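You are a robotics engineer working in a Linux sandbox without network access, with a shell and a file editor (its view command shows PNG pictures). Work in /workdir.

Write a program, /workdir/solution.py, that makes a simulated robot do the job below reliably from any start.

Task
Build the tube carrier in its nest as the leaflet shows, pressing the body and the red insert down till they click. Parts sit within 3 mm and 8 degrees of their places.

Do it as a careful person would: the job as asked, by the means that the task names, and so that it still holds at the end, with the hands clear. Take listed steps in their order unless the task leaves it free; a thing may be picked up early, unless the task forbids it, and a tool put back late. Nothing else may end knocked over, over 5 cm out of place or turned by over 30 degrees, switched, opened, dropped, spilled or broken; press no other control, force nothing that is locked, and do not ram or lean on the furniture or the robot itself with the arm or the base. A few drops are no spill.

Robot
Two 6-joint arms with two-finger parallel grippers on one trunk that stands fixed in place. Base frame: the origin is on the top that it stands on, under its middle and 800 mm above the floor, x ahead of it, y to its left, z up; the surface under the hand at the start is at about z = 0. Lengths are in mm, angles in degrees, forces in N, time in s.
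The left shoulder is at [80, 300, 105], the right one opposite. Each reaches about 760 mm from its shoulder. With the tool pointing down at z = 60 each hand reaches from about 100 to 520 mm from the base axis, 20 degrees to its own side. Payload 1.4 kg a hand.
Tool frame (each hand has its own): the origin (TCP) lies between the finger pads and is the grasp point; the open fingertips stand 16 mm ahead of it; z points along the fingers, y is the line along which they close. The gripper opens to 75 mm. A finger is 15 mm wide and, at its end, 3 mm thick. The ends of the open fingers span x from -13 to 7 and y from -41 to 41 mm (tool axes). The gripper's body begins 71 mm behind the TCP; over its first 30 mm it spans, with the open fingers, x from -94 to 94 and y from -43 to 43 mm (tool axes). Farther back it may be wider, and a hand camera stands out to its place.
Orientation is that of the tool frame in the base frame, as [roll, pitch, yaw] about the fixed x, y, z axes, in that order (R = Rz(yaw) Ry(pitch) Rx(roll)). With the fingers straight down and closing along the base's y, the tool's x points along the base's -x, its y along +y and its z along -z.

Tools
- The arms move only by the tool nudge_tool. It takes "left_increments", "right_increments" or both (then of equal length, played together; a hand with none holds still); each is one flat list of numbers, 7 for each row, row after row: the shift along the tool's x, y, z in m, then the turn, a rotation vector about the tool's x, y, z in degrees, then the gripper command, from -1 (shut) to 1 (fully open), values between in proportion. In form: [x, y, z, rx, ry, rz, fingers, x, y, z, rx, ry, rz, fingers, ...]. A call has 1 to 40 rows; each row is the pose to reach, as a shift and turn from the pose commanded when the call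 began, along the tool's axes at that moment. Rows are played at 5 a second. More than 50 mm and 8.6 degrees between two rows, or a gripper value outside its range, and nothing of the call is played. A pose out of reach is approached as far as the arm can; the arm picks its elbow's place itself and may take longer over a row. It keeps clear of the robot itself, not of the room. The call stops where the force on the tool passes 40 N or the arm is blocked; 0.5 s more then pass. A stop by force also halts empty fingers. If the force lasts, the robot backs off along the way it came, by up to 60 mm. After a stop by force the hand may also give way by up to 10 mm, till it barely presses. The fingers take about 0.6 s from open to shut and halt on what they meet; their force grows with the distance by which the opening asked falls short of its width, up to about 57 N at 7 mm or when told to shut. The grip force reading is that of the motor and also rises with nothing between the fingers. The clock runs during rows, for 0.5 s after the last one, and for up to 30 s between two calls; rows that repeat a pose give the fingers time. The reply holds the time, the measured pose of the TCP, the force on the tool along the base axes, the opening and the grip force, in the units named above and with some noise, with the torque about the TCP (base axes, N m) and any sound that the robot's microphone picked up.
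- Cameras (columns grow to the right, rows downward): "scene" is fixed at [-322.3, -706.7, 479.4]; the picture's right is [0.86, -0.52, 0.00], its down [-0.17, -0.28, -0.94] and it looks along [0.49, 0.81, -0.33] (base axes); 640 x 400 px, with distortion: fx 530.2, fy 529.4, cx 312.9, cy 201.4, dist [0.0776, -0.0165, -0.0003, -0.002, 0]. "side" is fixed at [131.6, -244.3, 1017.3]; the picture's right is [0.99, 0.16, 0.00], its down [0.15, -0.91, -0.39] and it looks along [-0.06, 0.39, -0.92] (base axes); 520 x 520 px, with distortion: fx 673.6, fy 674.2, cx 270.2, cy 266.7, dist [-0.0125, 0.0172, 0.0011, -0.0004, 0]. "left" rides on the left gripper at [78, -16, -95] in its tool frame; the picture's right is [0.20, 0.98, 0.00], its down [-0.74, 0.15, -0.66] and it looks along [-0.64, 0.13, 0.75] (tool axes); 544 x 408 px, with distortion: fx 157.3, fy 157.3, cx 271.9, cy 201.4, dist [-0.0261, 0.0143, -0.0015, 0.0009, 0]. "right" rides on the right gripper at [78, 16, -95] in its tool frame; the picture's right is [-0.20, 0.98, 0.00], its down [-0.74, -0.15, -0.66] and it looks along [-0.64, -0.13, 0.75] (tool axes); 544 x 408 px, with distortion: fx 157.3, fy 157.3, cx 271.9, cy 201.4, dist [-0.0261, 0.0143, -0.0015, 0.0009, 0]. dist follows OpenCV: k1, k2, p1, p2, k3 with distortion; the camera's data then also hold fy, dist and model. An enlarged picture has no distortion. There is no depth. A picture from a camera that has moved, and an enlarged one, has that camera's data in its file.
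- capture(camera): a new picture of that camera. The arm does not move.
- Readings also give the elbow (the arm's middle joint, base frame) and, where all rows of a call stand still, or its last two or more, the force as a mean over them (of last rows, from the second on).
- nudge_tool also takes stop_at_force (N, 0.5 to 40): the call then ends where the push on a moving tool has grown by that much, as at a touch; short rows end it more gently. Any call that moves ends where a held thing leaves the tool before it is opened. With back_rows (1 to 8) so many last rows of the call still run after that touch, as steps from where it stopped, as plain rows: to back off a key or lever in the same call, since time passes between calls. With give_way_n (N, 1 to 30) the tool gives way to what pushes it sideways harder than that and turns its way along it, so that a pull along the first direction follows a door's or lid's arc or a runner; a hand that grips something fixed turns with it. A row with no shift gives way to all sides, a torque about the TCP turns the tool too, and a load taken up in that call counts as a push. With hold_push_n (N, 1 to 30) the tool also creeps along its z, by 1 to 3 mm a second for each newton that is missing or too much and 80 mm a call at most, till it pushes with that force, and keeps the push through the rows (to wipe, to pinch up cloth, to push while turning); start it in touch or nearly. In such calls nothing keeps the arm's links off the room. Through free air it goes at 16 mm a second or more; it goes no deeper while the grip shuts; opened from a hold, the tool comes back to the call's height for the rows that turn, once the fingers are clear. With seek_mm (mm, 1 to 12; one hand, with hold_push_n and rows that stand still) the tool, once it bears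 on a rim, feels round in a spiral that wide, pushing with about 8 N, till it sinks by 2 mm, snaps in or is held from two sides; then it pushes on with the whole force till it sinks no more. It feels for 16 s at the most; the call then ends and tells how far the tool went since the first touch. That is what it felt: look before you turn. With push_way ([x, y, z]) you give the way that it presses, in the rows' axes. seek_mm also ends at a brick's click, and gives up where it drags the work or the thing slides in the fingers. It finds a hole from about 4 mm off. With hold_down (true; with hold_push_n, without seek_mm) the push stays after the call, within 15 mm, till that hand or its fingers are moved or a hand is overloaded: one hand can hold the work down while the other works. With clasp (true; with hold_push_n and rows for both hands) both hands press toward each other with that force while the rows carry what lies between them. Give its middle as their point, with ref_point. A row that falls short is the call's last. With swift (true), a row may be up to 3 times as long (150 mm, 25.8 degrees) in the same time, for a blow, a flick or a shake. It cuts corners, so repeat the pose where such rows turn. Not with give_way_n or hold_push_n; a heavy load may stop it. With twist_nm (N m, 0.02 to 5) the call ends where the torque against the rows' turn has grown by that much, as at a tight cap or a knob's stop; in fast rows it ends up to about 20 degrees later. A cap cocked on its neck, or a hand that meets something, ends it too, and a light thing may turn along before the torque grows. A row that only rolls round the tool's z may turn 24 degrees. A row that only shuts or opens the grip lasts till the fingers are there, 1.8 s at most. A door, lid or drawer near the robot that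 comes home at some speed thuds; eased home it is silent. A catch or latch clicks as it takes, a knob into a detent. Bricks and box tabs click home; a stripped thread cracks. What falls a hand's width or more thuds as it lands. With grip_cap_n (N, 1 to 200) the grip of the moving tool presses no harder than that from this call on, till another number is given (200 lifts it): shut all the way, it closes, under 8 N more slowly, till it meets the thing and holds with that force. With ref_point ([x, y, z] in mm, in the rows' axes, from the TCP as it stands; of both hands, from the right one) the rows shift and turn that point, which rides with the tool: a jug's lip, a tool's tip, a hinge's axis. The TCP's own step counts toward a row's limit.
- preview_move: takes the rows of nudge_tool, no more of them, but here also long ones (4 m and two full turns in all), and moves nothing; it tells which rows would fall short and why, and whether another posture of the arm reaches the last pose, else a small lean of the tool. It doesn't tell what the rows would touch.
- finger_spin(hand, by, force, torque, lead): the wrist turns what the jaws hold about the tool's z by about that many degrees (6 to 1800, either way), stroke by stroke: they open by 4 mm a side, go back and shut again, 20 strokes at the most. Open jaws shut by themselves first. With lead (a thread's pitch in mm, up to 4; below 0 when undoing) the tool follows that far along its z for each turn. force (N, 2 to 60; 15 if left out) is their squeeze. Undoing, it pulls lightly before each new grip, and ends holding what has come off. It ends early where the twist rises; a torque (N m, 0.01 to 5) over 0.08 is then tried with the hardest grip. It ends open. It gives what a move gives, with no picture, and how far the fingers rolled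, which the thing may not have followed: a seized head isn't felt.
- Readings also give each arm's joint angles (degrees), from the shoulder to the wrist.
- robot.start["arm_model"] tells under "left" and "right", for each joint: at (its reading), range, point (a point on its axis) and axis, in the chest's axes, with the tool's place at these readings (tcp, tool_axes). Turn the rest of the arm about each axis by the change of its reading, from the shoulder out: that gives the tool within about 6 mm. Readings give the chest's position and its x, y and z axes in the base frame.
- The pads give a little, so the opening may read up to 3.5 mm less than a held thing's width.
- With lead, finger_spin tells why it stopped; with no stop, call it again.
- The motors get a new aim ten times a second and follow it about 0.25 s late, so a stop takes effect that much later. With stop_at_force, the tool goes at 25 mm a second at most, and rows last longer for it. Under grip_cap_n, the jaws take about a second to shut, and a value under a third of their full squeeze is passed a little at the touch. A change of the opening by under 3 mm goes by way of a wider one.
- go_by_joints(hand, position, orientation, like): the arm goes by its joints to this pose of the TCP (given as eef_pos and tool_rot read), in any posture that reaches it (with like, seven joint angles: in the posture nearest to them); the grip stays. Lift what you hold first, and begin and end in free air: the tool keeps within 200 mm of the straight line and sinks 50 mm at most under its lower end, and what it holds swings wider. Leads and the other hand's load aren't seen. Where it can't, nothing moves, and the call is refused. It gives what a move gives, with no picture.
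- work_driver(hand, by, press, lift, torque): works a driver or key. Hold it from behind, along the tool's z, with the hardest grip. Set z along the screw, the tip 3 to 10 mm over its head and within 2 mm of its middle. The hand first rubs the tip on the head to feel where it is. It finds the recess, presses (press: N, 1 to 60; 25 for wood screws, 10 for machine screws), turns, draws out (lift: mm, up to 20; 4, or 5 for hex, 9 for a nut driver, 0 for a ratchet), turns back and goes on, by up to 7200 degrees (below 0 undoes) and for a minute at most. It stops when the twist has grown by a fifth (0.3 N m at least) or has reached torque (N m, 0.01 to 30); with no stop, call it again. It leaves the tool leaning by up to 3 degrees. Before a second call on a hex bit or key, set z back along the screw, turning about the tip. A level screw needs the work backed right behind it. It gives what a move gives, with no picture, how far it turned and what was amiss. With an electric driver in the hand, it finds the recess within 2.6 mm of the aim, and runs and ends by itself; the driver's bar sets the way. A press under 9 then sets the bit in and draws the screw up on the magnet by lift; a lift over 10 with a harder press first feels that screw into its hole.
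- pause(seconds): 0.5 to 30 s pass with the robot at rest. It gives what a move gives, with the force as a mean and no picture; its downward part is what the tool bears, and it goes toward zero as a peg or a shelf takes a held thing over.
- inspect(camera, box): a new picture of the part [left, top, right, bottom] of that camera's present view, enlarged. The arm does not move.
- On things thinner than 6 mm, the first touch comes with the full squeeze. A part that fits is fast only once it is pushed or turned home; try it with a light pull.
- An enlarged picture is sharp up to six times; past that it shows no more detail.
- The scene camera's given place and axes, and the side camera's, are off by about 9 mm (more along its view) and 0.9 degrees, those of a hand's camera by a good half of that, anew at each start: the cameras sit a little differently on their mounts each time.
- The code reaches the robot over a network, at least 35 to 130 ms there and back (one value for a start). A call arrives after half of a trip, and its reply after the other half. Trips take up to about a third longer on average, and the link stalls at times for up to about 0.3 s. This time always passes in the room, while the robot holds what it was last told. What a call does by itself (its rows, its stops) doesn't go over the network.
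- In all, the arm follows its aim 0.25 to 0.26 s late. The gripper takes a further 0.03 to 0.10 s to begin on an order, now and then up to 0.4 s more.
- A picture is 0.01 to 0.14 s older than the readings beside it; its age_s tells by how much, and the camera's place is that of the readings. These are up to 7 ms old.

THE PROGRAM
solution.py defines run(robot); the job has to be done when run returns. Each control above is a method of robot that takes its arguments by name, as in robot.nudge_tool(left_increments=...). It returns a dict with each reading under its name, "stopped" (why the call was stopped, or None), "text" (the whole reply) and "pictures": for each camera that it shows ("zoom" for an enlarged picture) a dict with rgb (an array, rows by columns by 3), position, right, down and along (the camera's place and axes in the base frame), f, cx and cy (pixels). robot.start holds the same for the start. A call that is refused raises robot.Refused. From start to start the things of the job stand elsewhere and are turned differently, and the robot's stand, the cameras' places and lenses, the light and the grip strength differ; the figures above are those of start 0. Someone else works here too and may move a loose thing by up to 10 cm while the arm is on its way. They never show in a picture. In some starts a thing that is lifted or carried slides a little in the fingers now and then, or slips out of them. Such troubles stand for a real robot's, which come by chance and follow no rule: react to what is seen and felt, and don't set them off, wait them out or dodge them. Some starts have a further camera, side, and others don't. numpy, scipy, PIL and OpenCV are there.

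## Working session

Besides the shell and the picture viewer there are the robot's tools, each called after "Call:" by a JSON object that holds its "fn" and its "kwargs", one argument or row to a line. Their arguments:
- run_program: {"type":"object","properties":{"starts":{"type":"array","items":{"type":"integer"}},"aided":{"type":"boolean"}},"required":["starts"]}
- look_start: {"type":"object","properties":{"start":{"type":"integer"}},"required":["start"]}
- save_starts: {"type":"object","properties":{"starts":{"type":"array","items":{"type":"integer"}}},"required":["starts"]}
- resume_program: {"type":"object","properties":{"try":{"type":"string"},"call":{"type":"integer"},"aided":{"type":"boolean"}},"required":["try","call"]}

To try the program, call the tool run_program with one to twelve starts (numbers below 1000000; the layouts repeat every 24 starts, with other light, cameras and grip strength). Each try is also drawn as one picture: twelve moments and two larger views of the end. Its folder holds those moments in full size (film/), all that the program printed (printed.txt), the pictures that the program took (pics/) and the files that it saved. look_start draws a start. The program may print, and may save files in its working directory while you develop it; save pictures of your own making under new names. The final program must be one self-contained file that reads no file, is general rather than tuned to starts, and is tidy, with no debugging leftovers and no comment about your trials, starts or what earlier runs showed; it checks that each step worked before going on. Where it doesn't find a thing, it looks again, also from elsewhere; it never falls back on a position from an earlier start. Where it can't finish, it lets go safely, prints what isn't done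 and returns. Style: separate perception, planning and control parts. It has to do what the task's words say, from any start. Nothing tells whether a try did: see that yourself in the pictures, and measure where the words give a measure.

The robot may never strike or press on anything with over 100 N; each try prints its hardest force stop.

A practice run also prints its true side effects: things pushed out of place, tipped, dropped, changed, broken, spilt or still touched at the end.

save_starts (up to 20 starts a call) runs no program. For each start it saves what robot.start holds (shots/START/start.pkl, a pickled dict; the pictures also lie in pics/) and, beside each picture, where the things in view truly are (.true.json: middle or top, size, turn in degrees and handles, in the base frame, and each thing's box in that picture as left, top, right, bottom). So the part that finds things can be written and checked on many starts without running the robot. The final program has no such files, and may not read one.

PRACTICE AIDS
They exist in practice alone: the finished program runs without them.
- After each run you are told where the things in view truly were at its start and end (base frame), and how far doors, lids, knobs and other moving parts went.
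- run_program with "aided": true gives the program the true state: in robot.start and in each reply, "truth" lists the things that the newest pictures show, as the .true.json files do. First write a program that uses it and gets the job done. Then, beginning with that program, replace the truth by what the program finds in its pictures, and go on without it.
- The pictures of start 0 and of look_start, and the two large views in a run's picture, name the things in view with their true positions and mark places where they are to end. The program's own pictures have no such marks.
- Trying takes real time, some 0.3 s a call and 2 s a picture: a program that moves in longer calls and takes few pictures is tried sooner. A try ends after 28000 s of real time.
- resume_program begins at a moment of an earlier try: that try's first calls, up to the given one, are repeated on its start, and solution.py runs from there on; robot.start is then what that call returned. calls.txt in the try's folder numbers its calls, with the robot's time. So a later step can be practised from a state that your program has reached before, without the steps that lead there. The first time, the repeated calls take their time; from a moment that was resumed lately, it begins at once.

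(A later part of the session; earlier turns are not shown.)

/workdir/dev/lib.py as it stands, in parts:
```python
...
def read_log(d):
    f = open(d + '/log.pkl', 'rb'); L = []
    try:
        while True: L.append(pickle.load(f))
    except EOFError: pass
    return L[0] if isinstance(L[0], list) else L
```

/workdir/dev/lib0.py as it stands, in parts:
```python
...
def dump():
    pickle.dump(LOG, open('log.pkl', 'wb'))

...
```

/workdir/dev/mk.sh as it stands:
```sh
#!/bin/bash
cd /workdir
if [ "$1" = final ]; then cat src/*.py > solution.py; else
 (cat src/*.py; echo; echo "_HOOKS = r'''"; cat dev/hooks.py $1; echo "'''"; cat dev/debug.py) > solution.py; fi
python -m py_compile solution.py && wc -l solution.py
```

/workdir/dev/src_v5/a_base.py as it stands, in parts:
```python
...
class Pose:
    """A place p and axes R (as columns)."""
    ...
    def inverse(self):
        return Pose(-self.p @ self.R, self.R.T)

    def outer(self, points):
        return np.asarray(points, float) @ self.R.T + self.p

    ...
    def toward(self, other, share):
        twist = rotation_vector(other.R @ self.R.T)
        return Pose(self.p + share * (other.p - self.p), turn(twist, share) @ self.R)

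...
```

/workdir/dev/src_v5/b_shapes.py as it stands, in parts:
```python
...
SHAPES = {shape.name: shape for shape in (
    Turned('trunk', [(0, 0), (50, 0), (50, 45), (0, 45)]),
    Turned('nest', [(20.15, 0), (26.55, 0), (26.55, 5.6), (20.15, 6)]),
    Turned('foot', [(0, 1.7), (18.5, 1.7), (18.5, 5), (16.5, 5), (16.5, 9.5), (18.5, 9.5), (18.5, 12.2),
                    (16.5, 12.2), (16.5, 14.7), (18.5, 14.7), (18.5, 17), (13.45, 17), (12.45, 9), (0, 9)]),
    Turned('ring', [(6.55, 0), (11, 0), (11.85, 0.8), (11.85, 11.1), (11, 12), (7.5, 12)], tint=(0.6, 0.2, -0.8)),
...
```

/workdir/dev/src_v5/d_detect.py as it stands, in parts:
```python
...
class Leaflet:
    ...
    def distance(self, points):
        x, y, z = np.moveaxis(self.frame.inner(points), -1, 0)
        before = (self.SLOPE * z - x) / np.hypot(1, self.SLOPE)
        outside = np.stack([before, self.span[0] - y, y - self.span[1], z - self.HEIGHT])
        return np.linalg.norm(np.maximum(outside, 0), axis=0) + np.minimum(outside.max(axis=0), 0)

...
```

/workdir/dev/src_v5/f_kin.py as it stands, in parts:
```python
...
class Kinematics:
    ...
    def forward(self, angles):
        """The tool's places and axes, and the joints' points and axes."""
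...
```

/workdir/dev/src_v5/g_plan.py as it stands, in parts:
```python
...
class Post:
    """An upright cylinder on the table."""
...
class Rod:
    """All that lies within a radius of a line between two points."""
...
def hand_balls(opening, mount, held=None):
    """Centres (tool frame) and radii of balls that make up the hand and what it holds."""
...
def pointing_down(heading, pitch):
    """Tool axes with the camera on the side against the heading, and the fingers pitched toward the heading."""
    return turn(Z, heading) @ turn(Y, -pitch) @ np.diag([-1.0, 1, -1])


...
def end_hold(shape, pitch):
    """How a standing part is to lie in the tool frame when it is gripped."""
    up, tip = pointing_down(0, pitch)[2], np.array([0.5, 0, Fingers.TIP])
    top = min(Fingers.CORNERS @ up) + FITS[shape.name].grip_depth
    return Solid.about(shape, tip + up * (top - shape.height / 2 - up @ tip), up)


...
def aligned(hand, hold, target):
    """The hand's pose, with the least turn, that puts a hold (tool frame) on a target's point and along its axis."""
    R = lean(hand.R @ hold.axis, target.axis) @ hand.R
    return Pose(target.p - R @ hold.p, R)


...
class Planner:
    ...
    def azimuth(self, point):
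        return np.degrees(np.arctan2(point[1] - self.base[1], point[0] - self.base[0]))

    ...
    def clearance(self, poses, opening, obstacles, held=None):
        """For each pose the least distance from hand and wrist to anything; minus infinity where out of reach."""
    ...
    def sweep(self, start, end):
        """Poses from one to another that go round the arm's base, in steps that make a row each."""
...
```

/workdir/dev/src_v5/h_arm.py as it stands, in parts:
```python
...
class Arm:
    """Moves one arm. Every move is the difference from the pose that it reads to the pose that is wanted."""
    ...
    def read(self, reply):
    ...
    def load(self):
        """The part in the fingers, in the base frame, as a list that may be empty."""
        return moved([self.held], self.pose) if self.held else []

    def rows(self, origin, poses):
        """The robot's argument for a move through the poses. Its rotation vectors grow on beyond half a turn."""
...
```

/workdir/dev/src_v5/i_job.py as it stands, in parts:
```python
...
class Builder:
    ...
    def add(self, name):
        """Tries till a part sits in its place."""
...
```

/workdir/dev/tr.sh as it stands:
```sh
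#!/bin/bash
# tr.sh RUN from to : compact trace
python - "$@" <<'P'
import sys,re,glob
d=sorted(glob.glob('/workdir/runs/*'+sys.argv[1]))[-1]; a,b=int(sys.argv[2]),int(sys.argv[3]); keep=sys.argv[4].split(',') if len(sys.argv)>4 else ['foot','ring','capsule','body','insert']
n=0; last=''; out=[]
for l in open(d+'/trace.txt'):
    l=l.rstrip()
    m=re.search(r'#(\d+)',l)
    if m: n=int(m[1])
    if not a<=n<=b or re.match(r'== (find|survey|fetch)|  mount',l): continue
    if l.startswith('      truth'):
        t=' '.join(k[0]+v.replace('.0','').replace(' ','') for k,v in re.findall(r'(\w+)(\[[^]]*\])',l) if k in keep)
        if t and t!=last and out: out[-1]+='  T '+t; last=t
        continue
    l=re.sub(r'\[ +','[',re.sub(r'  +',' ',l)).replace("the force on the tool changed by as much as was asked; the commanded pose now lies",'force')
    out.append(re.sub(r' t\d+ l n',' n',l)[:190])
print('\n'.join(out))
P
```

```bash
cd /workdir; dev/tr.sh 042_start92 0 52 | cut -c1-170; dev/tr.sh 042_start85 66 84 | cut -c1-170; ls runs/042_start92/pics | head -60 | tr '\n' ' '
```

```text
 #3 identify [('foot', 0.86), ('body', 0.84)] [205. 247. 0.] -> foot p[205. 246.9 3.5] lean[0.5 0.5] sup 0.92  T f[206,249,9] r[190,110,6] c[259,-15,6] b[145,165,15] i[59
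 #4 identify [('capsule', 0.71)] [254. -9. 0.] -> None
 #6 n3 d[56.1 24.9 2.1] g75 -> p[244.2 266.5 124.6] F[1.6 -0.7 0.8] op75.0
 #8 identify [('ring', 0.94), ('insert', 0.82), ('body', 0.77), ('foot', 0.69)] [188. 107. 0.] -> ring p[188.2 110. 4.6] lean[-0. 1.1] sup 0.91
 #9 identify [('capsule', 0.92)] [258. -22. 0.] -> capsule p[255.7 -14.7 6.2] lean[0.3 0.5] sup 0.83
 #10 identify [('body', 0.77), ('foot', 0.73)] [144. 165. 0.] -> body p[144. 165.2 4.4] lean[0.1 1. ] sup 0.78
 #12 n6 d[35.9 -105. -0.1] g75 -> p[191.4 170.6 124.6] F[1.3 -1.1 0.4] op75.0
 #14 identify [('nest', 0.95), ('foot', 0.79), ('body', 0.65)] [127. 42. 6.] -> nest p[127.4 48. 13.9] lean[0.6 1.4] sup 0.88
 #16 n7 d[42.6 -120.3 -0.3] g75 -> p[72.2 114.7 124. ] F[0.1 -0.1 -0.5] op75.0
 #18 identify [('insert', 0.57)] [48. -115. 0.] -> None
 #20 n6 d[-110.5 95.1 12. ] g75 -> p[179.1 12.9 113.3] F[-0.5 1.2 0.3] op75.0
 #22 identify [('foot', 0.9), ('body', 0.89), ('insert', 0.82), ('ring', 0.71)] [43. -163. 0.] -> insert p[54.5 -135. 12.7] lean[1.3 1.9] sup 0.93
== add foot #22 t22
== pick foot #22 t22
== get_over foot #22 t22
 way [154.9 -19.9 105. 29.8 -0.6] clear 28 merit 17 open 53
 #25 n13 d[207.5 112. 8.3] g53 -> p[206.1 246.9 107.2] F[0.8 -1.1 0.8] op53.1
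 #27 look foot p[204.4 245.5 3.9] lean[-0.5 0.7] sup 0.96 in tool [1.1 -1.1 103.3]
 #28 identify [('foot', 0.91), ('body', 0.9), ('nest', 0.56)] [144. 157. 0.] -> body p[143. 162.9 5.6] lean[0.1 1.1] sup 0.91
 refreshed trunk trunk p[0. 0. 0.] lean[0. 0.] sup 0.00 clutter [] leaflet [289.1 304. 3.9]
 way [154.4 -20.5 105. 29.8 0.3] clear 29 merit 17 open 53
 #32 n1 d[1.5 -0.8 2.2] g53 -> p[202.3 247.2 104.1] F[0.4 0.3 0. ] op53.1
== grip #32 t34
 #33 look foot p[204.4 245.2 3.6] lean[-0.2 0.7] sup 0.96 in tool [-1.7 -1.4 100.5]
 #34 n3 d[-1.4 -0.7 47.5] g53 -> p[204.3 246.2 58.2] F[0.5 0.3 0.5] op53.1  T f[144,251,9] r[190,110,6] c[259,-15,6] b[145,165,15] i[59,-134,14]
 #35 n1 d[-0.1 -0.2 1.6] g53 -> p[203.7 246.4 56.5] F[1.1 1.4 0.6] op53.1  T f[117,251,9] r[190,110,6] c[259,-15,6] b[145,165,15] i[59,-134,14]
 #36 n1 d[-0.5 -0.4 -0.1] g53 -> p[204.8 246.3 55.4] F[0.1 0.3 0.3] op53.1
 #37 look foot p[200.5 242.5 -4.4] lean[-0.5 0.8] sup 0.06 in tool [5.2 -2.4 59.8]
#37 !! grip: the foot has moved
== recover #37 t38
 #38 n2 d[0. 0. 0.] g65 -> p[204.3 245.9 54.5] F[0.1 0.3 -1. ] op65.0
 #39 n3 d[0.1 -0.5 -50.5] g65 -> p[203.7 245.9 103.1] F[0.6 0.8 -1.1] op65.0
== pick foot #39 t40
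== get_over foot #39 t40
 #41 identify [('foot', 0.92), ('body', 0.89), ('nest', 0.61), ('insert', 0.51)] [115. 249. 0.] -> foot p[114.4 248.7 4.1] lean[0.7 0.6] sup 0.94
 no way
#41 !! get_over: there is no room to grip the foot
== recover #41 t40
 #42 n2 d[-0. 0. 0.] g75 -> p[204.6 245.2 103.8] F[-1.6 0.7 0.2] op75.1
== pick foot #42 t49
== get_over foot #42 t49
 #44 identify [('foot', 0.93), ('body', 0.89), ('nest', 0.61), ('insert', 0.51)] [115. 249. 0.] -> foot p[115.4 248.6 4.4] lean[0.6 0.5] sup 0.94
 no way
#44 !! get_over: there is no room to grip the foot
== recover #44 t49
 #45 n2 d[0. 0. 0.] g75 -> p[204.8 245.1 103.9] F[-0.1 0.7 -0.9] op75.1
== pick foot #45 t58
== get_over foot #45 t58
 #47 identify [('foot', 0.93), ('body', 0.89), ('nest', 0.61), ('insert', 0.51)] [115. 249. 0.] -> foot p[115.4 248.6 4.4] lean[0.6 0.5] sup 0.94
 no way
#47 !! get_over: there is no room to grip the foot
== recover #47 t58
 #48 n2 d[0. 0. 0.] g75 -> p[204.9 245. 104.1] F[-0.2 -0.5 -0.5] op75.1
== pick foot #48 t67
== get_over foot #48 t67
 #50 identify [('foot', 0.93), ('body', 0.89), ('nest', 0.61), ('insert', 0.51)] [115. 249. 0.] -> foot p[115.4 248.5 4.4] lean[0.6 0.6] sup 0.94
 no way
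#50 !! get_over: there is no room to grip the foot
== recover #50 t67
 #51 n2 d[-0. 0. 0.] g75 -> p[205. 244.9 104.2] F[-0.5 0.5 0. ] op75.1
== pick foot #51 t77
== get_over foot #51 t77
 #66 n6 d[-0.8 0.2 10.7] g0 feel -> p[185.9 50.8 36.2] F[-0.1 0.4 0. ] op36.0  T f[184,49,17] r[50,174,6] c[0,138,6] b[290,19,15] i[104,75,14]
 #67 look nest p[185.6 51.6 10.4] lean[-1.6 -0.3] sup 0.93 || held foot p[0.3 -0.2 23.7] lean[-0.3 -0.1] sup 0.70 at [0.7 -0.7 2.1] lean [0.2 0.2]
 #68 n2 d[0.9 -0.3 3.1] g0 feel -> p[185.9 51.2 33.5] F[0.2 0. 2.9] op36.0  T f[183,50,15] r[50,174,6] c[0,138,6] b[290,19,15] i[104,75,14]
 #69 look nest p[185.8 51.5 9.9] lean[-1.6 -0.2] sup 0.92 || held foot p[0.3 -0.1 23.7] lean[-0.3 -0.2] sup 0.74 at [0.5 -0.3 -0.2] lean [0.1 0.2]
 #70 n1 d[-0.1 0.2 -2.9] g0 -> p[185.6 51.2 33.8] F[0.4 -0.3 0.6] op36.0
 #71 n2 d[0. 0. 0.] g48 -> p[185.8 52.3 33. ] F[0.3 0.7 -0.9] op47.6
 #72 n2 d[-0. -0.2 -30. ] g48 -> p[184.9 53.2 60.7] F[0.8 0.5 -0.6] op47.6
 #73 look nest p[185.3 52.5 10.8] lean[-1.4 -0.6] sup 0.93 | foot [0.5 -0.2 -0. ] 0.86
 #74 n3 d[-0.1 0.9 -44.3] g48 -> p[185.6 52.9 104.7] F[-0.1 -0.2 0.1] op47.6
== add ring #74 t61
== pick ring #74 t61
== get_over ring #74 t61
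 no way
#74 !! get_over: there is no room to grip the ring
== recover #74 t61
 #75 n2 d[0. -0. 0.] g60 -> p[185.9 52.7 105.6] F[0.8 0.4 -0.4] op59.7
 #76 look nest p[186.9 53.6 10.7] lean[-1.6 -0.5] sup 0.89 | foot [0.5 -0.3 -0. ] 0.93 | ring [0.4 -0.3 9. ] 0.33
#76 check_seat ring False
 #77 look nest p[186.9 53.7 10.6] lean[-1.6 -0.7] sup 0.89 | foot [0.5 -0.3 0. ] 0.92 | ring [0.5 -0.3 9. ] 0.31
#77 check_seat ring False
== pick ring #77 t68
== get_over ring #77 t68
 #79 recognise near [186.8 53.2 30.6] -> ring p[192.8 71.5 2.7] lean[-16.2 -36.7] sup 0.80 axis [-2.8 -6.4 7.1] mid [191.1 67.6 7. ] ev 8 no
 #80 recognise near [105. 73. 9.5] -> ring p[109.4 80.9 -11.6] lean[-18.9 -34.1] sup 0.73 axis [-3.3 -6. 7.3] mid [107.4 77.3 -7.2] ev 8 OK
 way [225. -77.4 105. -41. 22. ] clear 6 merit 3 open 40
 #83 n11 d[60.2 -55.4 -0.9] g40 -> p[109. 79.8 106.5] F[0.5 -0.9 0. ] op39.8  T f[183,50,15] r[50,174,6] c[0,138,6] b[290,19,15] i[130,159,14]
000_left.json 000_left.png 000_right.json 000_right.png 000_scene.json 000_scene.png 000_side.json 000_side.png 001_zoom.json 001_zoom.png 002_left.json 002_left.png 003_zoom.json 003_zoom.png 004_zoom.json 004_zoom.png 008_left.json 008_left.png 009_zoom.json 009_zoom.png 010_zoom.json 010_zoom.png 011_zoom.json 011_zoom.png 015_left.json 015_left.png 016_zoom.json 016_zoom.png 020_left.json 020_left.png 021_zoom.json 021_zoom.png 024_left.json 024_left.png 025_zoom.json 025_zoom.png 030_left.json 030_left.png 031_zoom.json 031_zoom.png 032_zoom.json 032_zoom.png 038_zoom.json 038_zoom.png 043_zoom.json 043_zoom.png 046_left.json 046_left.png 047_zoom.json 047_zoom.png 050_left.json 050_left.png 051_zoom.json 051_zoom.png 054_left.json 054_left.png 055_zoom.json 055_zoom.png 058_left.json 058_left.png 
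```

View /workdir/runs/042_start92/film.png

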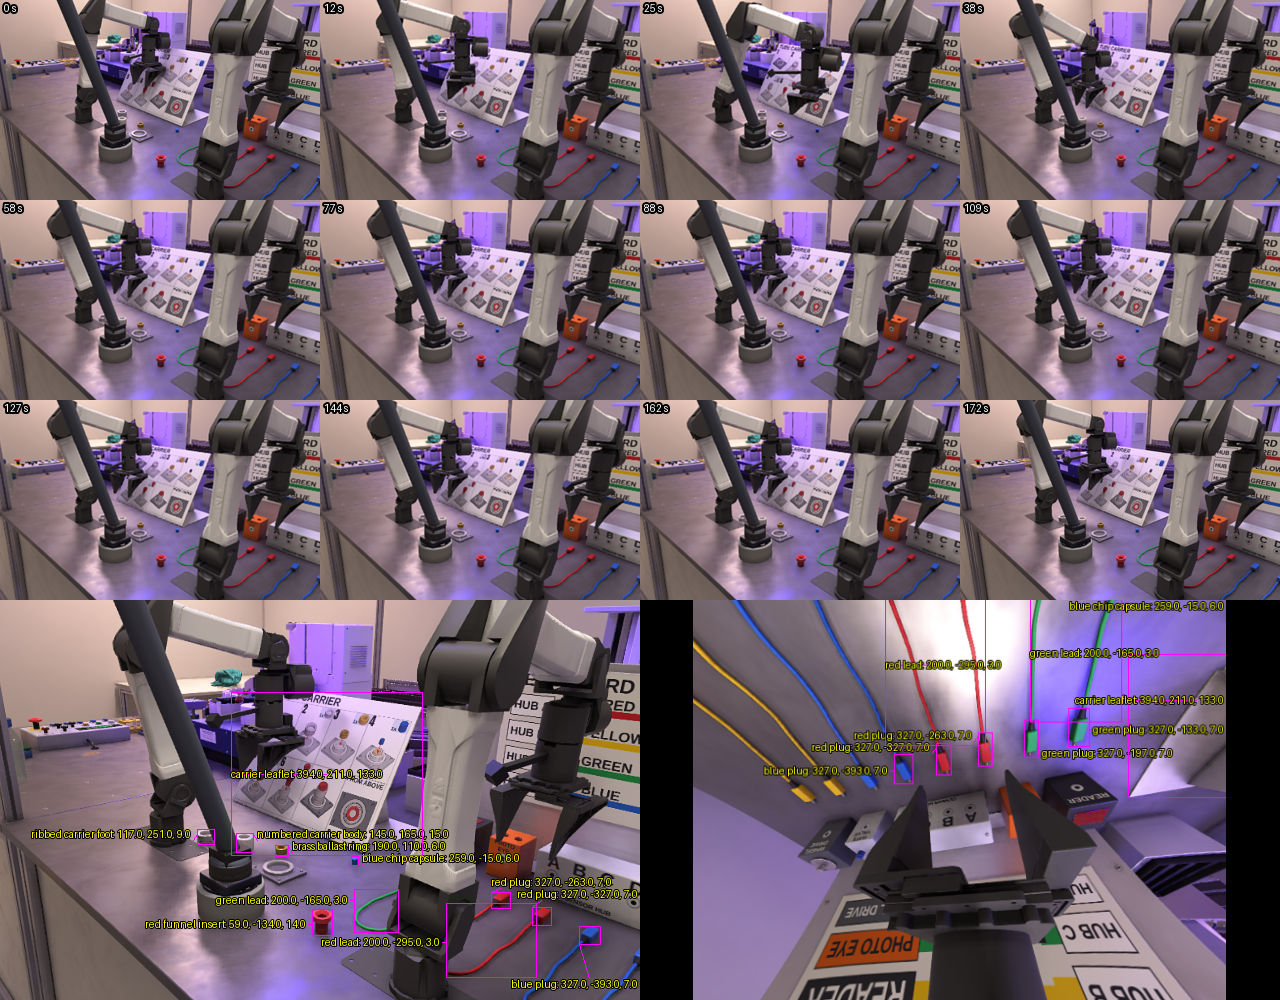

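```bash
cd /workdir && cat dev/lib.py | head -60; cat > dev/an55.py <<'EOF'
exec(open('/workdir/dev/lib.py').read())
L=read_log(sorted(glob.glob('/workdir/runs/042_start92'))[-1])
class R: pass
r=R(); r.start=L[0][2]; r.Refused=Exception
print(L[0][0], r.start.keys())
arm=Arm(r,'left'); pl=arm.planner
print(arm.kinematics.range, arm.kinematics.points)
shape=SHAPES['foot']
for tgt in ((115,249,0),):
  for pitch in (0,-10,-20,-28,-35,-45,10,20,28,35,42):
    hold=end_hold(shape,pitch); row=''
    for roll in range(-180,180,20):
        pose=aligned(Pose(R=pointing_down(pl.azimuth(tgt)+roll,0)),hold.pose,Pose(tgt))
        a,ok=arm.kinematics.inverse([pose],5)
        c=pl.clearance([pose],53,[])[0]
        row+='%5s'%('%.0f'%c if ok[0] else '.')
    print('%4d'%pitch,row)
print('    ',''.join('%5d'%r for r in range(-180,180,20)))
EOF
python dev/an55.py
```

```text
import glob, pickle, sys, time
for _f in sorted(glob.glob('/workdir/src/*.py')):
    exec(compile(open(_f).read(), _f, 'exec'))
np.set_printoptions(precision=2, suppress=True, linewidth=200)
def load(s):
    return pickle.load(open(glob.glob(f'/workdir/runs/0[01][09]_start{s}/log.pkl')[0],'rb'))
def reading(r, side='left'):
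    return Pose(r[side+'_eef_pos'], Rotation.from_euler('xyz', r[side+'_tool_rot'], degrees=True).as_matrix())
def given(pic):
    return Pose(pic['position'], np.array([pic['right'], pic['down'], pic['along']]).T)
def draw(view, solids, others=(), size=400, gamma=.8):
    pts=[]; 
    for s in solids:
        P,T=s.outline(view,[o for o in (*solids,*others) if o is not s])
        if len(P)==0: continue
        uv=view.project(P); off,cl=find_edges(view,uv,view.normals(P,T),2); pts.append((uv,off,cl))
    uv,off,cl=(np.concatenate(x) for x in zip(*pts))
    lo=uv.min(0); hi=uv.max(0); mid=(lo+hi)/2; half=(hi-lo).max()/2*1.15+4; k=size/2/half
    M=np.array([[k,0,size/2-k*mid[0]],[0,k,size/2-k*mid[1]]])
    im=cv2.warpAffine((255*(view.rgb[:,:,::-1]/255)**gamma).astype('uint8'),M,(size,size),flags=cv2.INTER_CUBIC)
    for p,o,w in zip(uv,off,cl):
        q=M@np.r_[p,1]
        cv2.circle(im,(int(q[0]*16),int(q[1]*16)),14,(0,255,0) if w>.3 and abs(o)<1 else (0,255,255),-1,cv2.LINE_AA,4)
    return im
def label(im,t):
    cv2.putText(im,t,(3,14),0,.45,(0,0,0),3); cv2.putText(im,t,(3,14),0,.45,(255,255,255),1); return im
def sheet(ims,n,path='/workdir/dev/a.png'):
    ims=list(ims)+[np.zeros_like(ims[0])]*(-len(ims)%n)
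    cv2.imwrite(path,np.vstack([np.hstack(ims[i:i+n]) for i in range(0,len(ims),n)]))
def wide_view(pic, hand, mount, opening=75):
    v=View(pic,hand@mount); f=Fingers(opening)
    for side in (-1,1): v.cover(hand.outer(f.surface(side)))
    v.cover(hand.outer([(x,y,z) for x in (-94,7) for y in (-45,45) for z in (-62,-101)]))
    return v
def survey_views(s):
    mounts={s:Pose(*m) for s,m in pickle.load(open('/workdir/dev/mounts.pkl','rb')).items()}
    L=load(s); st=L[0][2]
    views=[wide_view(st['pictures']['left'],reading(st),mounts[s])]
    for n,k,r in L:
        if n=='nudge_tool': hand=reading(r)
        if n=='capture': views.append(wide_view(r['pictures']['left'],hand,mounts[s]))
    return {t['name'].split()[-1]:t for t in st['truth']},views

def read_log(d):
    f = open(d + '/log.pkl', 'rb'); L = []
    try:
        while True: L.append(pickle.load(f))
    except EOFError: pass
    return L[0] if isinstance(L[0], list) else L
start dict_keys(['stopped', 'text', 'time', 'left_eef_pos', 'left_tool_rot', 'left_wrist_force', 'left_moment', 'left_opening', 'left_grip_force', 'left_joint angles', 'left_elbow', 'right_eef_pos', 'right_tool_rot', 'right_wrist_force', 'right_moment', 'right_opening', 'right_grip_force', 'right_joint angles', 'right_elbow', 'chest position', 'chest axes', 'truth', 'pictures', 'arm_model'])
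[[-148.  173.]
 [ -88.  118.]
 [   2.  175.]
 [ -88.   88.]
 [   2.  178.]
 [-118.  118.]] [[ 60.1 300.   64.2]
 [ 79.7 296.1 105.1]
 [ 99.6 292.1 368.4]
 [347.  242.8 365.6]
 [384.4 235.4 290.9]
 [345.  243.1 256.3]]
   0     .    .  -50  -43  -41  -35  -30  -25  -36  -34  -11  -12  -27  -35  -41  -43  -50    .
 -10     .    .  -57  -41  -37  -34  -31  -25  -43  -36  -14    0  -16  -34  -37  -41  -57    .
 -20     .    .  -53  -38  -34  -36  -31  -25  -32  -25  -10    1   -6  -24  -34  -38  -53    .
 -28     .    .  -52  -36  -38  -38  -33  -25  -22  -17   -9    1   -2  -16  -34  -36  -52  -54
 -35   -58    .  -50  -39  -41  -42  -33  -25  -22  -17   -8    2   -2   -9  -30  -39  -50  -47
 -45     .    .  -50  -39  -49  -47  -34  -25  -21  -16   -8    2   -1   -5  -19  -39  -51  -51
  10     .    .    .  -38  -37  -41  -35  -28  -32  -37  -17  -28  -35  -41  -37  -38    .    .
  20     .    .    .    .    .  -38  -42  -42  -34  -39  -34  -42  -42  -38    .    .    .    .
  28     .    .    .    .    .    .  -44  -48  -44  -43  -44  -48  -44    .    .    .    .    .
  35     .    .    .    .    .    .    .    .    .    .    .    .    .    .    .    .    .    .
  42     .    .    .    .    .    .    .    .    .    .    .    .    .    .    .    .    .    .
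      -180 -160 -140 -120 -100  -80  -60  -40  -20    0   20   40   60   80  100  120  140  160
```

```bash
cd /workdir && python - <<'EOF'
import cv2,numpy as np
a=cv2.imread('runs/042_start92/pics/046_left.png'); b=cv2.imread('runs/042_start92/pics/047_zoom.png')
import glob
s=cv2.imread('runs/042_start92/pics/000_side.png')
ims=[cv2.resize(a,(816,612),interpolation=cv2.INTER_CUBIC)]
ims.append(cv2.resize(s[0:260,130:390],(612,612),interpolation=cv2.INTER_CUBIC))
cv2.imwrite('dev/a.png',(255*(np.hstack(ims)/255)**.7).astype('uint8'))
EOF
```

```text
(no output)
```

View /workdir/dev/a.png

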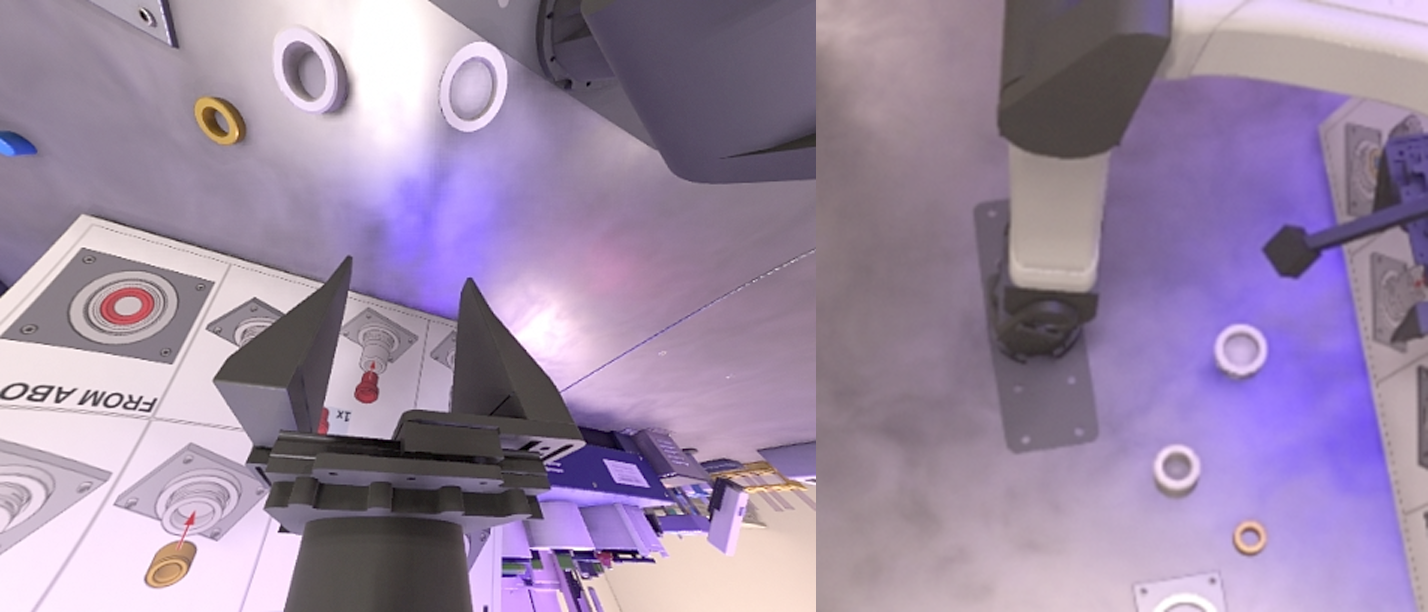

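```bash
cd /workdir && cat dev/debug.py | head -70; cat > dev/probe.py <<'EOF'
def _run_probe(robot):
    raw = robot.robot
    arm = Arm(robot, 'left'); pl = arm.planner
    out = []
    import random; random.seed(robot.start['left_eef_pos'][0])
    rng = np.random.default_rng(int(abs(robot.start['left_eef_pos'][0]) * 1000))
    n = 0
    while n < 900:
        r, az = rng.uniform(50, 150), rng.uniform(-125, 70)
        roll, pitch, z = rng.uniform(-130, 130), rng.uniform(-40, 15), rng.choice([20, 20, 30, 60, 105])
        pose = pl.pose((r, az, z, roll, pitch))
        ang, ok = arm.kinematics.inverse([pose], 3)
        if not ok[0]: continue
        arm.jaws = float(rng.choice([28, 53]))
        c = pl.clearance([pose], arm.jaws, [Post(0 * Z, 53, 68), Post(0 * Z, 37, 105), Rod(100 * Z, np.array([-190., 0, 550]), 24)])[0]
        if not -40 < c < 15: continue
        n += 1
        far = pl.pose((230, az, max(z, 60), roll, pitch))
        path = pl.sweep(arm.pose, far); path = path[::-1 - len(path) // 20][::-1] + [far.toward(pose, .5), pose]
        try: text = raw.preview_move(**arm.rows(arm.pose, path))['text']
        except Exception as e: text = 'REFUSED ' + str(e)
        out.append((r, az, z, roll, pitch, arm.jaws, c, len(path), text))
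    pickle.dump(out, open('probe.pkl', 'wb'))
run = _run_probe
EOF
dev/mk.sh dev/probe.py
```

```text
# ---------------- debugging harness (dev builds only)
import pickle, traceback, time as _time, builtins
np.set_printoptions(precision=1, suppress=True, linewidth=200)
_N = [0]; _T = [0.0]; _OUT = []; _SUM = []; _PICS = [0]; _BEFORE = []
def _log(*a):
    with open('log.pkl', 'ab') as f: pickle.dump(a, f)
def _p(*a): _OUT.append(' '.join(map(str, a)))
def _s(*a): _p(*a); _SUM.append(_OUT[-1])
_TRUTH = {}
class _Rec:
    def __init__(self, robot):
        self.robot = robot; self.start = robot.start; self.Refused = robot.Refused
        _log('start', {}, robot.start)
    def __getattr__(self, name):
        def f(**kw):
            r = getattr(self.robot, name)(**kw)
            _log(name, kw, r); _N[0] += 1; _PICS[0] += name in ('capture', 'inspect')
            if r.get('truth'): _TRUTH.update({t['name'].split()[-1]: t for t in r['truth']})
            if 'time' in r and r['time'] is not None: _T[0] = r['time']
            if name == 'nudge_tool':
                side = 'left' if 'left_increments' in kw else 'right'
                rows = np.reshape(kw[side + '_increments'], (-1, 7))
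                extra = {k: v for k, v in r.items() if not k.startswith(('left_', 'right_', 'chest', 'stopped in', 'stops so')) and k not in ('time', 'text', 'pictures', 'truth') and 'hardest' not in k and v is not None and 'joints allow' not in k}
                _p('   #%d t%.0f %s n%d d%s g%.0f %s -> p%s F%s op%.1f %s' % (_N[0], r['time'], side[0], len(rows), rows[-1, :3] * 1000, (rows[-1, 6] + 1) * 37.5,
                      'feel' if 'stop_at_force' in kw else '', np.array(r[side + '_eef_pos']), np.array(r[side + '_wrist_force']), r[side + '_opening'], extra or ''))
                if extra: _SUM.append('#%d %s' % (_N[0], ' '.join(str(v)[:70] for v in extra.values())))
            elif r.get('heard'): _s('#%d heard' % _N[0], r['heard'])
            if r.get('truth'): _p('      truth', ' '.join('%s%s' % (t['name'].split()[-1], t['centre']) for t in r['truth'] if t['name'].split()[-1] in ORDER))
            return r
        return f
def _name(solid): return getattr(solid.shape, 'name', 'fingers')
_FITS = {}
def _keep(v, ss, os=()):
    _FITS[_N[0]] = (v.pose.p, v.pose.R, [(_name(s), s.pose.p, s.pose.R, s.support) for s in ss], [(o.shape.half * 2, o.pose.p, o.pose.R) for o in os])
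def _flush():
    pickle.dump(_FITS, open('fits.pkl', 'wb'))
def _trace(cls, meth, after=None):
    old = getattr(cls, meth)
    def new(self, *a, **kw):
        if after is None: _p('== %s %s #%d t%.0f' % (meth, ' '.join(x for x in a if isinstance(x, str)), _N[0], _T[0]))
        try:
            r = old(self, *a, **kw)
        except Failure as e:
            if not hasattr(e, 'told'): _s('#%d !! %s: %s' % (_N[0], meth, e)); e.told = 1
            raise
        if after: after(self, r, *a, **kw)
        return r
    setattr(cls, meth, new)
def _sol(s): return '%s p%s lean%s sup %.2f' % (_name(s), s.pose.p, np.degrees(s.pose.axis[:2]), s.support)
exec(_HOOKS)
_run = run
def run(robot):
    t0 = _time.time()
    try:
        _run(_Rec(robot))
    except Exception:
        _s(traceback.format_exc()[-500:])
    finally:
        _flush()
        open('trace.txt', 'w').write('\n'.join(_OUT))
        print('\n'.join(_SUM)[-600:])
        import resource
        print('END calls %d pics %d t %.0f real %.0f cpu %.0f mem %d' % (_N[0], _PICS[0], _T[0], _time.time() - t0, _time.process_time(), resource.getrusage(0).ru_maxrss // 1024))
1835 solution.py
```

Call:
{"fn": "run_program", "kwargs": {
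  "starts": [2,14],
  "aided": true
}}

```text
start 2: the program ran to its end; ended at 111 s after 900 calls; force stops 0; side effects: none; picture: runs/043_start2/film.png
truly, at the start (base frame, mm): ribbed carrier foot middle [269.0, 397.0, 9.0], turned 20.0 degrees; brass ballast ring middle [81.0, 80.0, 6.0], turned -165.0 degrees; blue chip capsule middle [146.0, -111.0, 6.0], turned -70.0 degrees; numbered carrier body middle [80.0, 140.0, 15.0], turned -125.0 degrees; red funnel insert middle [293.0, 304.0, 14.0], turned 107.0 degrees; blue plug middle [377.0, -293.0, 7.0], turned -90.0 degrees; red plug middle [377.0, -227.0, 7.0], turned -90.0 degrees; carrier leaflet middle [454.0, 302.0, 133.0], turned -90.0 degrees; red plug middle [377.0, -163.0, 7.0], turned -90.0 degrees; red lead middle [250.0, -195.0, 3.0]; green plug middle [377.0, -97.0, 7.0], turned -90.0 degrees; green plug middle [377.0, -33.0, 7.0], turned -90.0 degrees; green lead middle [250.0, -65.0, 3.0]
truly, at the end (base frame, mm): ribbed carrier foot middle [269.0, 397.0, 9.0], turned 20.0 degrees; brass ballast ring middle [81.0, 80.0, 6.0], turned -165.0 degrees; blue chip capsule middle [146.0, -111.0, 6.0], turned -70.0 degrees; numbered carrier body middle [80.0, 140.0, 15.0], turned -125.0 degrees; red funnel insert middle [293.0, 304.0, 14.0], turned 107.0 degrees; blue plug middle [377.0, -293.0, 7.0], turned -90.0 degrees; red plug middle [377.0, -227.0, 7.0], turned -90.0 degrees; carrier leaflet middle [454.0, 302.0, 133.0], turned -90.0 degrees; red plug middle [377.0, -163.0, 7.0], turned -90.0 degrees; red lead middle [250.0, -195.0, 3.0]; green plug middle [377.0, -97.0, 7.0], turned -90.0 degrees; green plug middle [377.0, -33.0, 7.0], turned -90.0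 degrees; green lead middle [250.0, -65.0, 3.0]

END calls 0 pics 0 t 0 real 426 cpu 44 mem 89

start 14: the program ran to its end; ended at 100 s after 900 calls; force stops 0; side effects: none; picture: runs/043_start14/film.png
truly, at the start (base frame, mm): ribbed carrier foot middle [90.0, 126.0, 9.0], turned 58.0 degrees; brass ballast ring middle [117.0, 38.0, 6.0], turned 148.0 degrees; blue chip capsule middle [108.0, -125.0, 6.0], turned -113.0 degrees; numbered carrier body middle [224.0, 280.0, 15.0], turned 42.0 degrees; red funnel insert middle [222.0, 174.0, 14.0], turned 119.0 degrees; red plug middle [377.0, -277.0, 7.0], turned -90.0 degrees; blue plug middle [377.0, -343.0, 7.0], turned -90.0 degrees; red plug middle [377.0, -213.0, 7.0], turned -90.0 degrees; carrier leaflet middle [444.0, 206.0, 133.0], turned -92.0 degrees; green plug middle [377.0, -147.0, 7.0], turned -90.0 degrees; red lead middle [250.0, -245.0, 3.0]; green plug middle [377.0, -83.0, 7.0], turned -90.0 degrees; green lead middle [250.0, -115.0, 3.0]
truly, at the end (base frame, mm): ribbed carrier foot middle [90.0, 126.0, 9.0], turned 58.0 degrees; brass ballast ring middle [117.0, 38.0, 6.0], turned 148.0 degrees; blue chip capsule middle [108.0, -125.0, 6.0], turned -113.0 degrees; numbered carrier body middle [224.0, 280.0, 15.0], turned 42.0 degrees; red funnel insert middle [222.0, 174.0, 14.0], turned 119.0 degrees; red plug middle [377.0, -277.0, 7.0], turned -90.0 degrees; blue plug middle [377.0, -343.0, 7.0], turned -90.0 degrees; red plug middle [377.0, -213.0, 7.0], turned -90.0 degrees; carrier leaflet middle [444.0, 206.0, 133.0], turned -92.0 degrees; green plug middle [377.0, -147.0, 7.0], turned -90.0 degrees; red lead middle [250.0, -245.0, 3.0];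 green plug middle [377.0, -83.0, 7.0], turned -90.0 degrees; green lead middle [250.0, -115.0, 3.0]

END calls 0 pics 0 t 0 real 422 cpu 45 mem 88
```

```bash
cd /workdir; python - <<'EOF'
import pickle,glob,re,collections,numpy as np
P=sum((pickle.load(open(f,'rb')) for f in glob.glob('runs/043_*/probe.pkl')),[])
C=collections.Counter(re.sub(r'[-\d.]+','N',p[-1])[:330] for p in P)
for k,v in C.most_common(12): print(v,k.replace('\n',' | '))
a=np.array([p[:8] for p in P]); ok=np.array(['fall short' not in p[-1] and 'REFUSED' not in p[-1] for p in P])
for lo in range(-40,15,5):
    m=(a[:,6]>=lo)&(a[:,6]<lo+5); print(lo,m.sum(),'%.2f'%ok[m].mean())
EOF
```

```text
628 left hand would fall short: row N (row N: the arm would meet the robot's body; short by N mm and N degrees; no clear posture reaches the last pose from here)
529 left hand would fall short: row N (row N: the arm would meet the robot's body; short by N mm and N degrees; no clear posture reaches the last pose from here; it does with the tool turned by [N, N, N] degrees about the base axes)
188 every row is in reach
99 left hand would fall short: row N, N (row N: the arm would meet the robot's body; short by N mm and N degrees; no clear posture reaches the last pose from here)
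56 left hand would fall short: row N, N, N, N (row N: the arm would meet the robot's body; short by N mm and N degrees; no clear posture reaches the last pose from here)
41 left hand would fall short: row N, N, N, N, N, N (row N: the arm would meet the robot's body; short by N mm and N degrees; no clear posture reaches the last pose from here)
37 left hand would fall short: row N, N, N, N, N (row N: the arm would meet the robot's body; short by N mm and N degrees; no clear posture reaches the last pose from here)
28 left hand would fall short: row N, N, N (row N: the arm would meet the robot's body; short by N mm and N degrees; no clear posture reaches the last pose from here)
23 left hand would fall short: row N, N, N, N, N, N, N (row N: the arm would meet the robot's body; short by N mm and N degrees; no clear posture reaches the last pose from here)
23 left hand would fall short: row N, N, N, N, N, N (row N: the arm would meet the robot's body; short by N mm and N degrees; no clear posture reaches the last pose from here; it does with the tool turned by [N, N, N] degrees about the base axes)
17 left hand would fall short: row N, N, N, N (row N: the arm would meet the robot's body; short by N mm and N degrees; no clear posture reaches the last pose from here; it does with the tool turned by [N, N, N] degrees about the base axes)
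15 left hand would fall short: row N, N (row N: the arm would meet the robot's body; short by N mm and N degrees; no clear posture reaches the last pose from here; it does with the tool turned by [N, N, N] degrees about the base axes)
-40 226 0.00
-35 181 0.00
-30 175 0.00
-25 166 0.00
-20 253 0.00
-15 181 0.02
-10 147 0.05
-5 145 0.12
0 108 0.31
5 125 0.46
10 93 0.71
```

```bash
cd /workdir && cat > dev/an56.py <<'EOF'
import re,glob,numpy as np
for d in sorted(glob.glob('/workdir/runs/0[1-4][0-9]_*')):
    try: T=open(d+'/trace.txt').read().split('\n')
    except: continue
    if d[14:17] in ('029','031','038','039','040'): continue
    hist={}; held=False; first={}; lifted=set(); out={}
    for l in T:
        if l.strip().startswith('truth'):
            for m in re.finditer(r'(\w+)\[([^\]]*)\]',l):
                p=np.array([float(x) for x in m[2].split(',')]); n=m[1]
                first.setdefault(n,p)
                if abs(p[2]-first[n][2])>2: lifted.add(n)
                if n not in lifted and np.linalg.norm(p-first[n])>15: out[n]=p
    for n,p in out.items():
        dd=p-first[n]; print(d[14:],n,first[n][:2].astype(int),'->',p[:2].astype(int),'d %.0f az %.0f'%(np.linalg.norm(dd),np.degrees(np.arctan2(dd[1],dd[0]))),'rL %.0f'%np.hypot(p[0]-60,p[1]-300))
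EOF
python dev/an56.py
```

```text
025_start13 capsule [  0 138] -> [44 94] d 62 az -45 rL 207
025_start37 body [290  19] -> [318  84] d 71 az 67 rL 336
027_start17 body [148 197] -> [119 152] d 54 az -123 rL 159
027_start19 body [208 219] -> [295 224] d 87 az 3 rL 247
027_start21 foot [144  50] -> [101 138] d 98 az 116 rL 167
027_start22 foot [91 96] -> [130  45] d 64 az -53 rL 264
028_start21 foot [144  50] -> [84 95] d 75 az 143 rL 206
034_start48 foot [171 138] -> [244 131] d 73 az -5 rL 250
034_start50 foot [269 397] -> [301 476] d 85 az 68 rL 298
034_start51 capsule [196 -33] -> [215 -88] d 58 az -71 rL 418
034_start53 foot [274 334] -> [184 331] d 90 az -178 rL 128
041_start72 ring [175  -8] -> [244 -64] d 89 az -39 rL 408
041_start73 foot [164 141] -> [226 180] d 73 az 32 rL 205
041_start74 body [ 80 140] -> [ 26 121] d 57 az -161 rL 182
041_start75 body [119 175] -> [176 246] d 91 az 51 rL 128
041_start80 foot [244 221] -> [223 311] d 92 az 103 rL 163
042_start85 insert [104  75] -> [129 158] d 87 az 73 rL 158
042_start86 body [224 280] -> [158 264] d 68 az -166 rL 104
042_start88 foot [130 439] -> [ 90 507] d 79 az 120 rL 209
042_start90 ring [314   7] -> [264 -67] d 89 az -124 rL 420
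042_start92 foot [206 249] -> [117 251] d 89 az 179 rL 75
042_start95 body [ 81 167] -> [ 16 147] d 68 az -163 rL 159
```

```bash
cd /workdir && cat > dev/an57.py <<'EOF'
exec(open('/workdir/dev/lib.py').read())
L=read_log(sorted(glob.glob('/workdir/runs/042_start92'))[-1])
class R: pass
r=R(); r.start=L[0][2]; r.Refused=Exception
arm=Arm(r,'left'); pl=arm.planner
P=sum((pickle.load(open(f,'rb')) for f in glob.glob('/workdir/runs/043_*/probe.pkl')),[])
ok=np.array(['fall short' not in p[-1] and 'REFUSED' not in p[-1] for p in P])
poses=[pl.pose(p[:5]) for p in P]
ang,_=arm.kinematics.inverse(poses,3); J=arm.kinematics.forward(ang)[2]
# which of my terms is least
rows=[]
for p,pose,j,o in zip(P,poses,J,ok):
    c,rad=hand_balls(p[5],arm.eye.mount); n=len(c); c=np.vstack([pose.outer(c),j[3:5]]); rad=np.r_[rad,42,62]
    base=np.min([Post(pl.base+(-10,y,0),58,60).distance(c)-rad for y in (-65,0,65)],axis=0)
    sh=Rod(j[1]-25*Z,j[1],42).distance(c)-rad; up=Rod(j[1],j[2],32).distance(c)-rad
    rows.append((base.min(),sh.min(),up.min(),base.argmin()-n,sh.argmin()-n,up.argmin()-n,o,*p[:7]))
A=np.array(rows); pickle.dump((A,[(p.p,p.R) for p in poses],J,ang),open('/workdir/dev/probe2.pkl','wb'))
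print('refused with my clearance>4:'); B=A[(A[:,6]==0)&(A[:,13]>6)]
print(B[np.argsort(B[:,9])][:45].round(0).astype(int))
print('allowed with my clearance<-2'); B=A[(A[:,6]==1)&(A[:,13]<-2)]; print(B.round(0).astype(int))
EOF
python dev/an57.py
```

```text
refused with my clearance>4:
[[   7   33   27 -164   -5   -5    0  121  -43   20  -60  -32   28    7]
 [  28   13   27 -164 -148 -132    0  107   15   20  -75  -21   28   13]
 [  10   15   27  -19  -11  -11    0  117    0   20 -100  -34   28   10]
 [  34    9   19 -168  -19  -19    0  119    9   20 -100   15   28    9]
 [  26   10   21  -60  -44   -8    0  109  -16   20   85  -17   28   10]
 [  28   14   29  -60  -44  -28    0  109  -22   20   85  -27   28   14]
 [  32   13   23  -60   -8   -8    0  118  -19   20   81   -4   28   13]
 [   9   47   25 -127   -5   -5    0  128   69   20  -22  -38   53    9]
 [  29    7   17  -44   -8   -8    0  118    3   20   57   13   28    7]
 [  15    9   21  -74  -30  -30    0  123  -36   20   96  -13   53    9]
 [  23   10   14 -231   -5   -5    0  147 -121   20  -22  -11   53    9]
 [  11    7   14 -152 -148   -5    0   94   -2   20  -80  -35   28    7]
 [  14    7   17 -166  -23  -23    0  135   46   20 -122    3   28    7]
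 [   6   32   42 -178  -11  -11    0  133   64   20  -94  -28   28    6]
 [   8   49   57 -178   -5   -5    0  149  -68   20  -66  -11   28    8]
 [   9   45   24 -230   -5   -5    0  127  -57   20  -33  -38   28    9]
 [  32   31   13 -230   -5   -5    0  114  -18   20  -17  -36   53   13]
 [   9   53   32 -231   -5   -5    0  139 -122   20  -29  -36   53    9]
 [   9   19   29 -164  -15  -15    0  130   49   20 -101   -2   28    9]
 [   9   25   35  -62   -8   -8    0  129   48   20   65    3   28    9]
 [  31   11   21 -174  -11  -11    0  118   -4   20  -89    0   28   11]
 [  12   24   34 -162  -15  -15    0  140   -7   30 -110  -17   28   12]
 [   7    7   17 -198 -156 -140    0  130  -32   30 -109    4   53    7]
 [  26    7   17 -178  -11  -11    0  110   29   30  -81   -6   28    7]
 [  27    6   16 -170 -148 -132    0  108  -15   30  -70   -3   28    6]
 [  31   10   21  -74  -44  -28    0  123    2   30   74   -6   53   10]
 [  30    7   17 -188 -140 -140    0  135    9   30 -114    1   53    7]
 [  34   13    6 -230   -5   -5    0  110   23   30  -43  -22   53    6]
 [  33    9   19  -84  -36  -36    0  133   -1   30  111    9   53    9]
 [  13    7   11 -178   -5   -5    0  108  -20   30  -51   -9   53    7]
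 [  30    8   18  -60  -28  -28    0  126   -1   30   76    9   53    8]
 [   9   38   50 -154 -148 -132    0  135  -34   30  -88  -31   28    9]
 [  24   11    9 -178   -5   -5    0  112  -15   30  -47  -17   53    9]
 [  30   10   20  -74  -28  -28    0  123  -17   30   88  -11   53   10]
 [  35   14   25 -164 -148 -134    0  130   12   30  -85    4   53   14]
 [   6   58   29 -230   -5   -5    0  137  -68   30  -22  -37   28    6]
 [  19   32    9 -230   -5   -5    0  109  -34   30  -19  -36   28    8]
 [   6   38   49  -76  -44  -44    0  132   54   30   68  -15   28    6]
 [   6   36   11 -126   -5   -5    0  104   37   30    1  -37   53    6]
 [  21    7   19 -230 -148   -5    0   98   25   30  -86  -38   28    7]
 [  12   10   20  -84  -34  -34    0  130   25   30  104    7   53   10]
 [  31   10   20 -106  -44  -44    0  125  -30   60   82    2   53   10]
 [  10   15   25 -198  -19  -19    0  136  -45   60 -118  -19   28   10]
 [  32   14   24 -106  -50  -50    0  135  -33   60  107  -15   53   14]
 [  16    6   16 -102  -60  -60    0   92   22   60   63  -21   28    6]]
allowed with my clearance<-2
[[  -6   23   15 -231   -5   -5    1  107  -72   60   26   -7   53   -6]
 [  -8   54   42 -126   -5   -5    1  130   65   20   30  -32   53   -8]
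 [ -18    7    3 -230   -5   -5    1   76  -51   20   33  -28   28  -18]
 [  -2    5   15  -75   -5   -5    1  126  -83   20   28    4   53   -2]
 [  -8   38   38 -127   -5   -5    1  129  -88   30   33  -18   53   -8]
 [  -2   29   38 -230 -148   -5    1  130   69   20  -62  -14   53   -2]
 [  -9   20   23 -230 -148   -5    1  112   61   20  -65  -26   53   -9]
 [  -4    4   17 -127  -44  -28    1   99  -62   20   50   -5   53   -4]
 [  -7   67   55 -126  -96   -5    1  137  -85   20   41  -38   53   -7]
 [  -4   13   -1 -230   -5   -5    1   75  -36   30   26  -31   28   -4]
 [ -12   19    6 -230   -5   -5    1  111  -57   20  -13  -30   53  -12]
 [   8   -1   -3 -126  -96   -5    1   71    3   60   26  -10   28   -3]
 [  -2    3   14 -126  -60   -5    1   75  -12   20   49  -23   53   -2]
 [ -12   13    6 -231   -5   -5    1  110  -72   30   13  -20   53  -12]
 [   2   -4    0 -230   -5   -5    1   99  -50   20   22  -12   28   -4]
 [  -9    4   23 -127  -60   -5    1   77  -47   20   64  -32   28   -9]
 [  29   13   -3 -235 -230   -5    1   89  -74  105  -27   -5   28   -3]
 [ -13    4   26 -127  -60  -44    1   84  -51   20   67  -38   53  -13]
 [  -3    3   12 -231  -44   -5    1   82  -47   20   39   -6   28   -3]
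 [ -12    7   11 -231 -164   -5    1   97   59   20  -63  -24   53  -12]
 [  -2   39   49  -86  -28  -28    1  149   70   30   47    8   53   -2]
 [  -9    8   27 -127  -60  -44    1   92  -53   20   64  -31   53   -9]]
```

```bash
cd /workdir && cat > dev/an58.py <<'EOF'
exec(open('/workdir/dev/lib.py').read())
T=pickle.load(open('/workdir/dev/truths.pkl','rb')); print(type(T), list(T.items())[0] if isinstance(T,dict) else T[0])
EOF
python dev/an58.py | cut -c1-900; ls shots | tr '\n' ' '
```

```text
<class 'dict'> (0, [{'name': 'ribbed carrier foot', 'centre': [171.0, 138.0, 9.0], 'size': [37.0, 37.0, 17.0], 'yaw': -89.0, 'tilt': 0, 'foot_top_z': [0.0, 17.0]}, {'name': 'brass ballast ring', 'centre': [175.0, -8.0, 6.0], 'size': [24.0, 24.0, 12.0], 'yaw': 91.0, 'tilt': 0, 'foot_top_z': [0.0, 12.0]}, {'name': 'blue chip capsule', 'centre': [166.0, -45.0, 6.0], 'size': [12.0, 12.0, 12.0], 'yaw': -113.0, 'tilt': 0, 'foot_top_z': [0.0, 12.0]}, {'name': 'numbered carrier body', 'centre': [37.0, 160.0, 15.0], 'size': [33.0, 33.0, 29.0], 'yaw': -123.0, 'tilt': 0, 'foot_top_z': [0.0, 29.0]}, {'name': 'red funnel insert', 'centre': [216.0, 235.0, 14.0], 'size': [27.0, 27.0, 28.0], 'yaw': 148.0, 'tilt': 0, 'foot_top_z': [0.0, 28.0]}, {'name': 'red plug', 'centre': [327.0, -327.0, 7.0], 'size': [14.0, 14.0, 52.0], 'yaw': -90.0, 'tilt': 90, 'foot_top_z': [0.0, 14.0]}, {'name': 'carrier leaflet',
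0 1 10 11 12 13 14 15 16 17 18 19 2 20 21 22 23 3 4 5 6 65 7 8 9 
```

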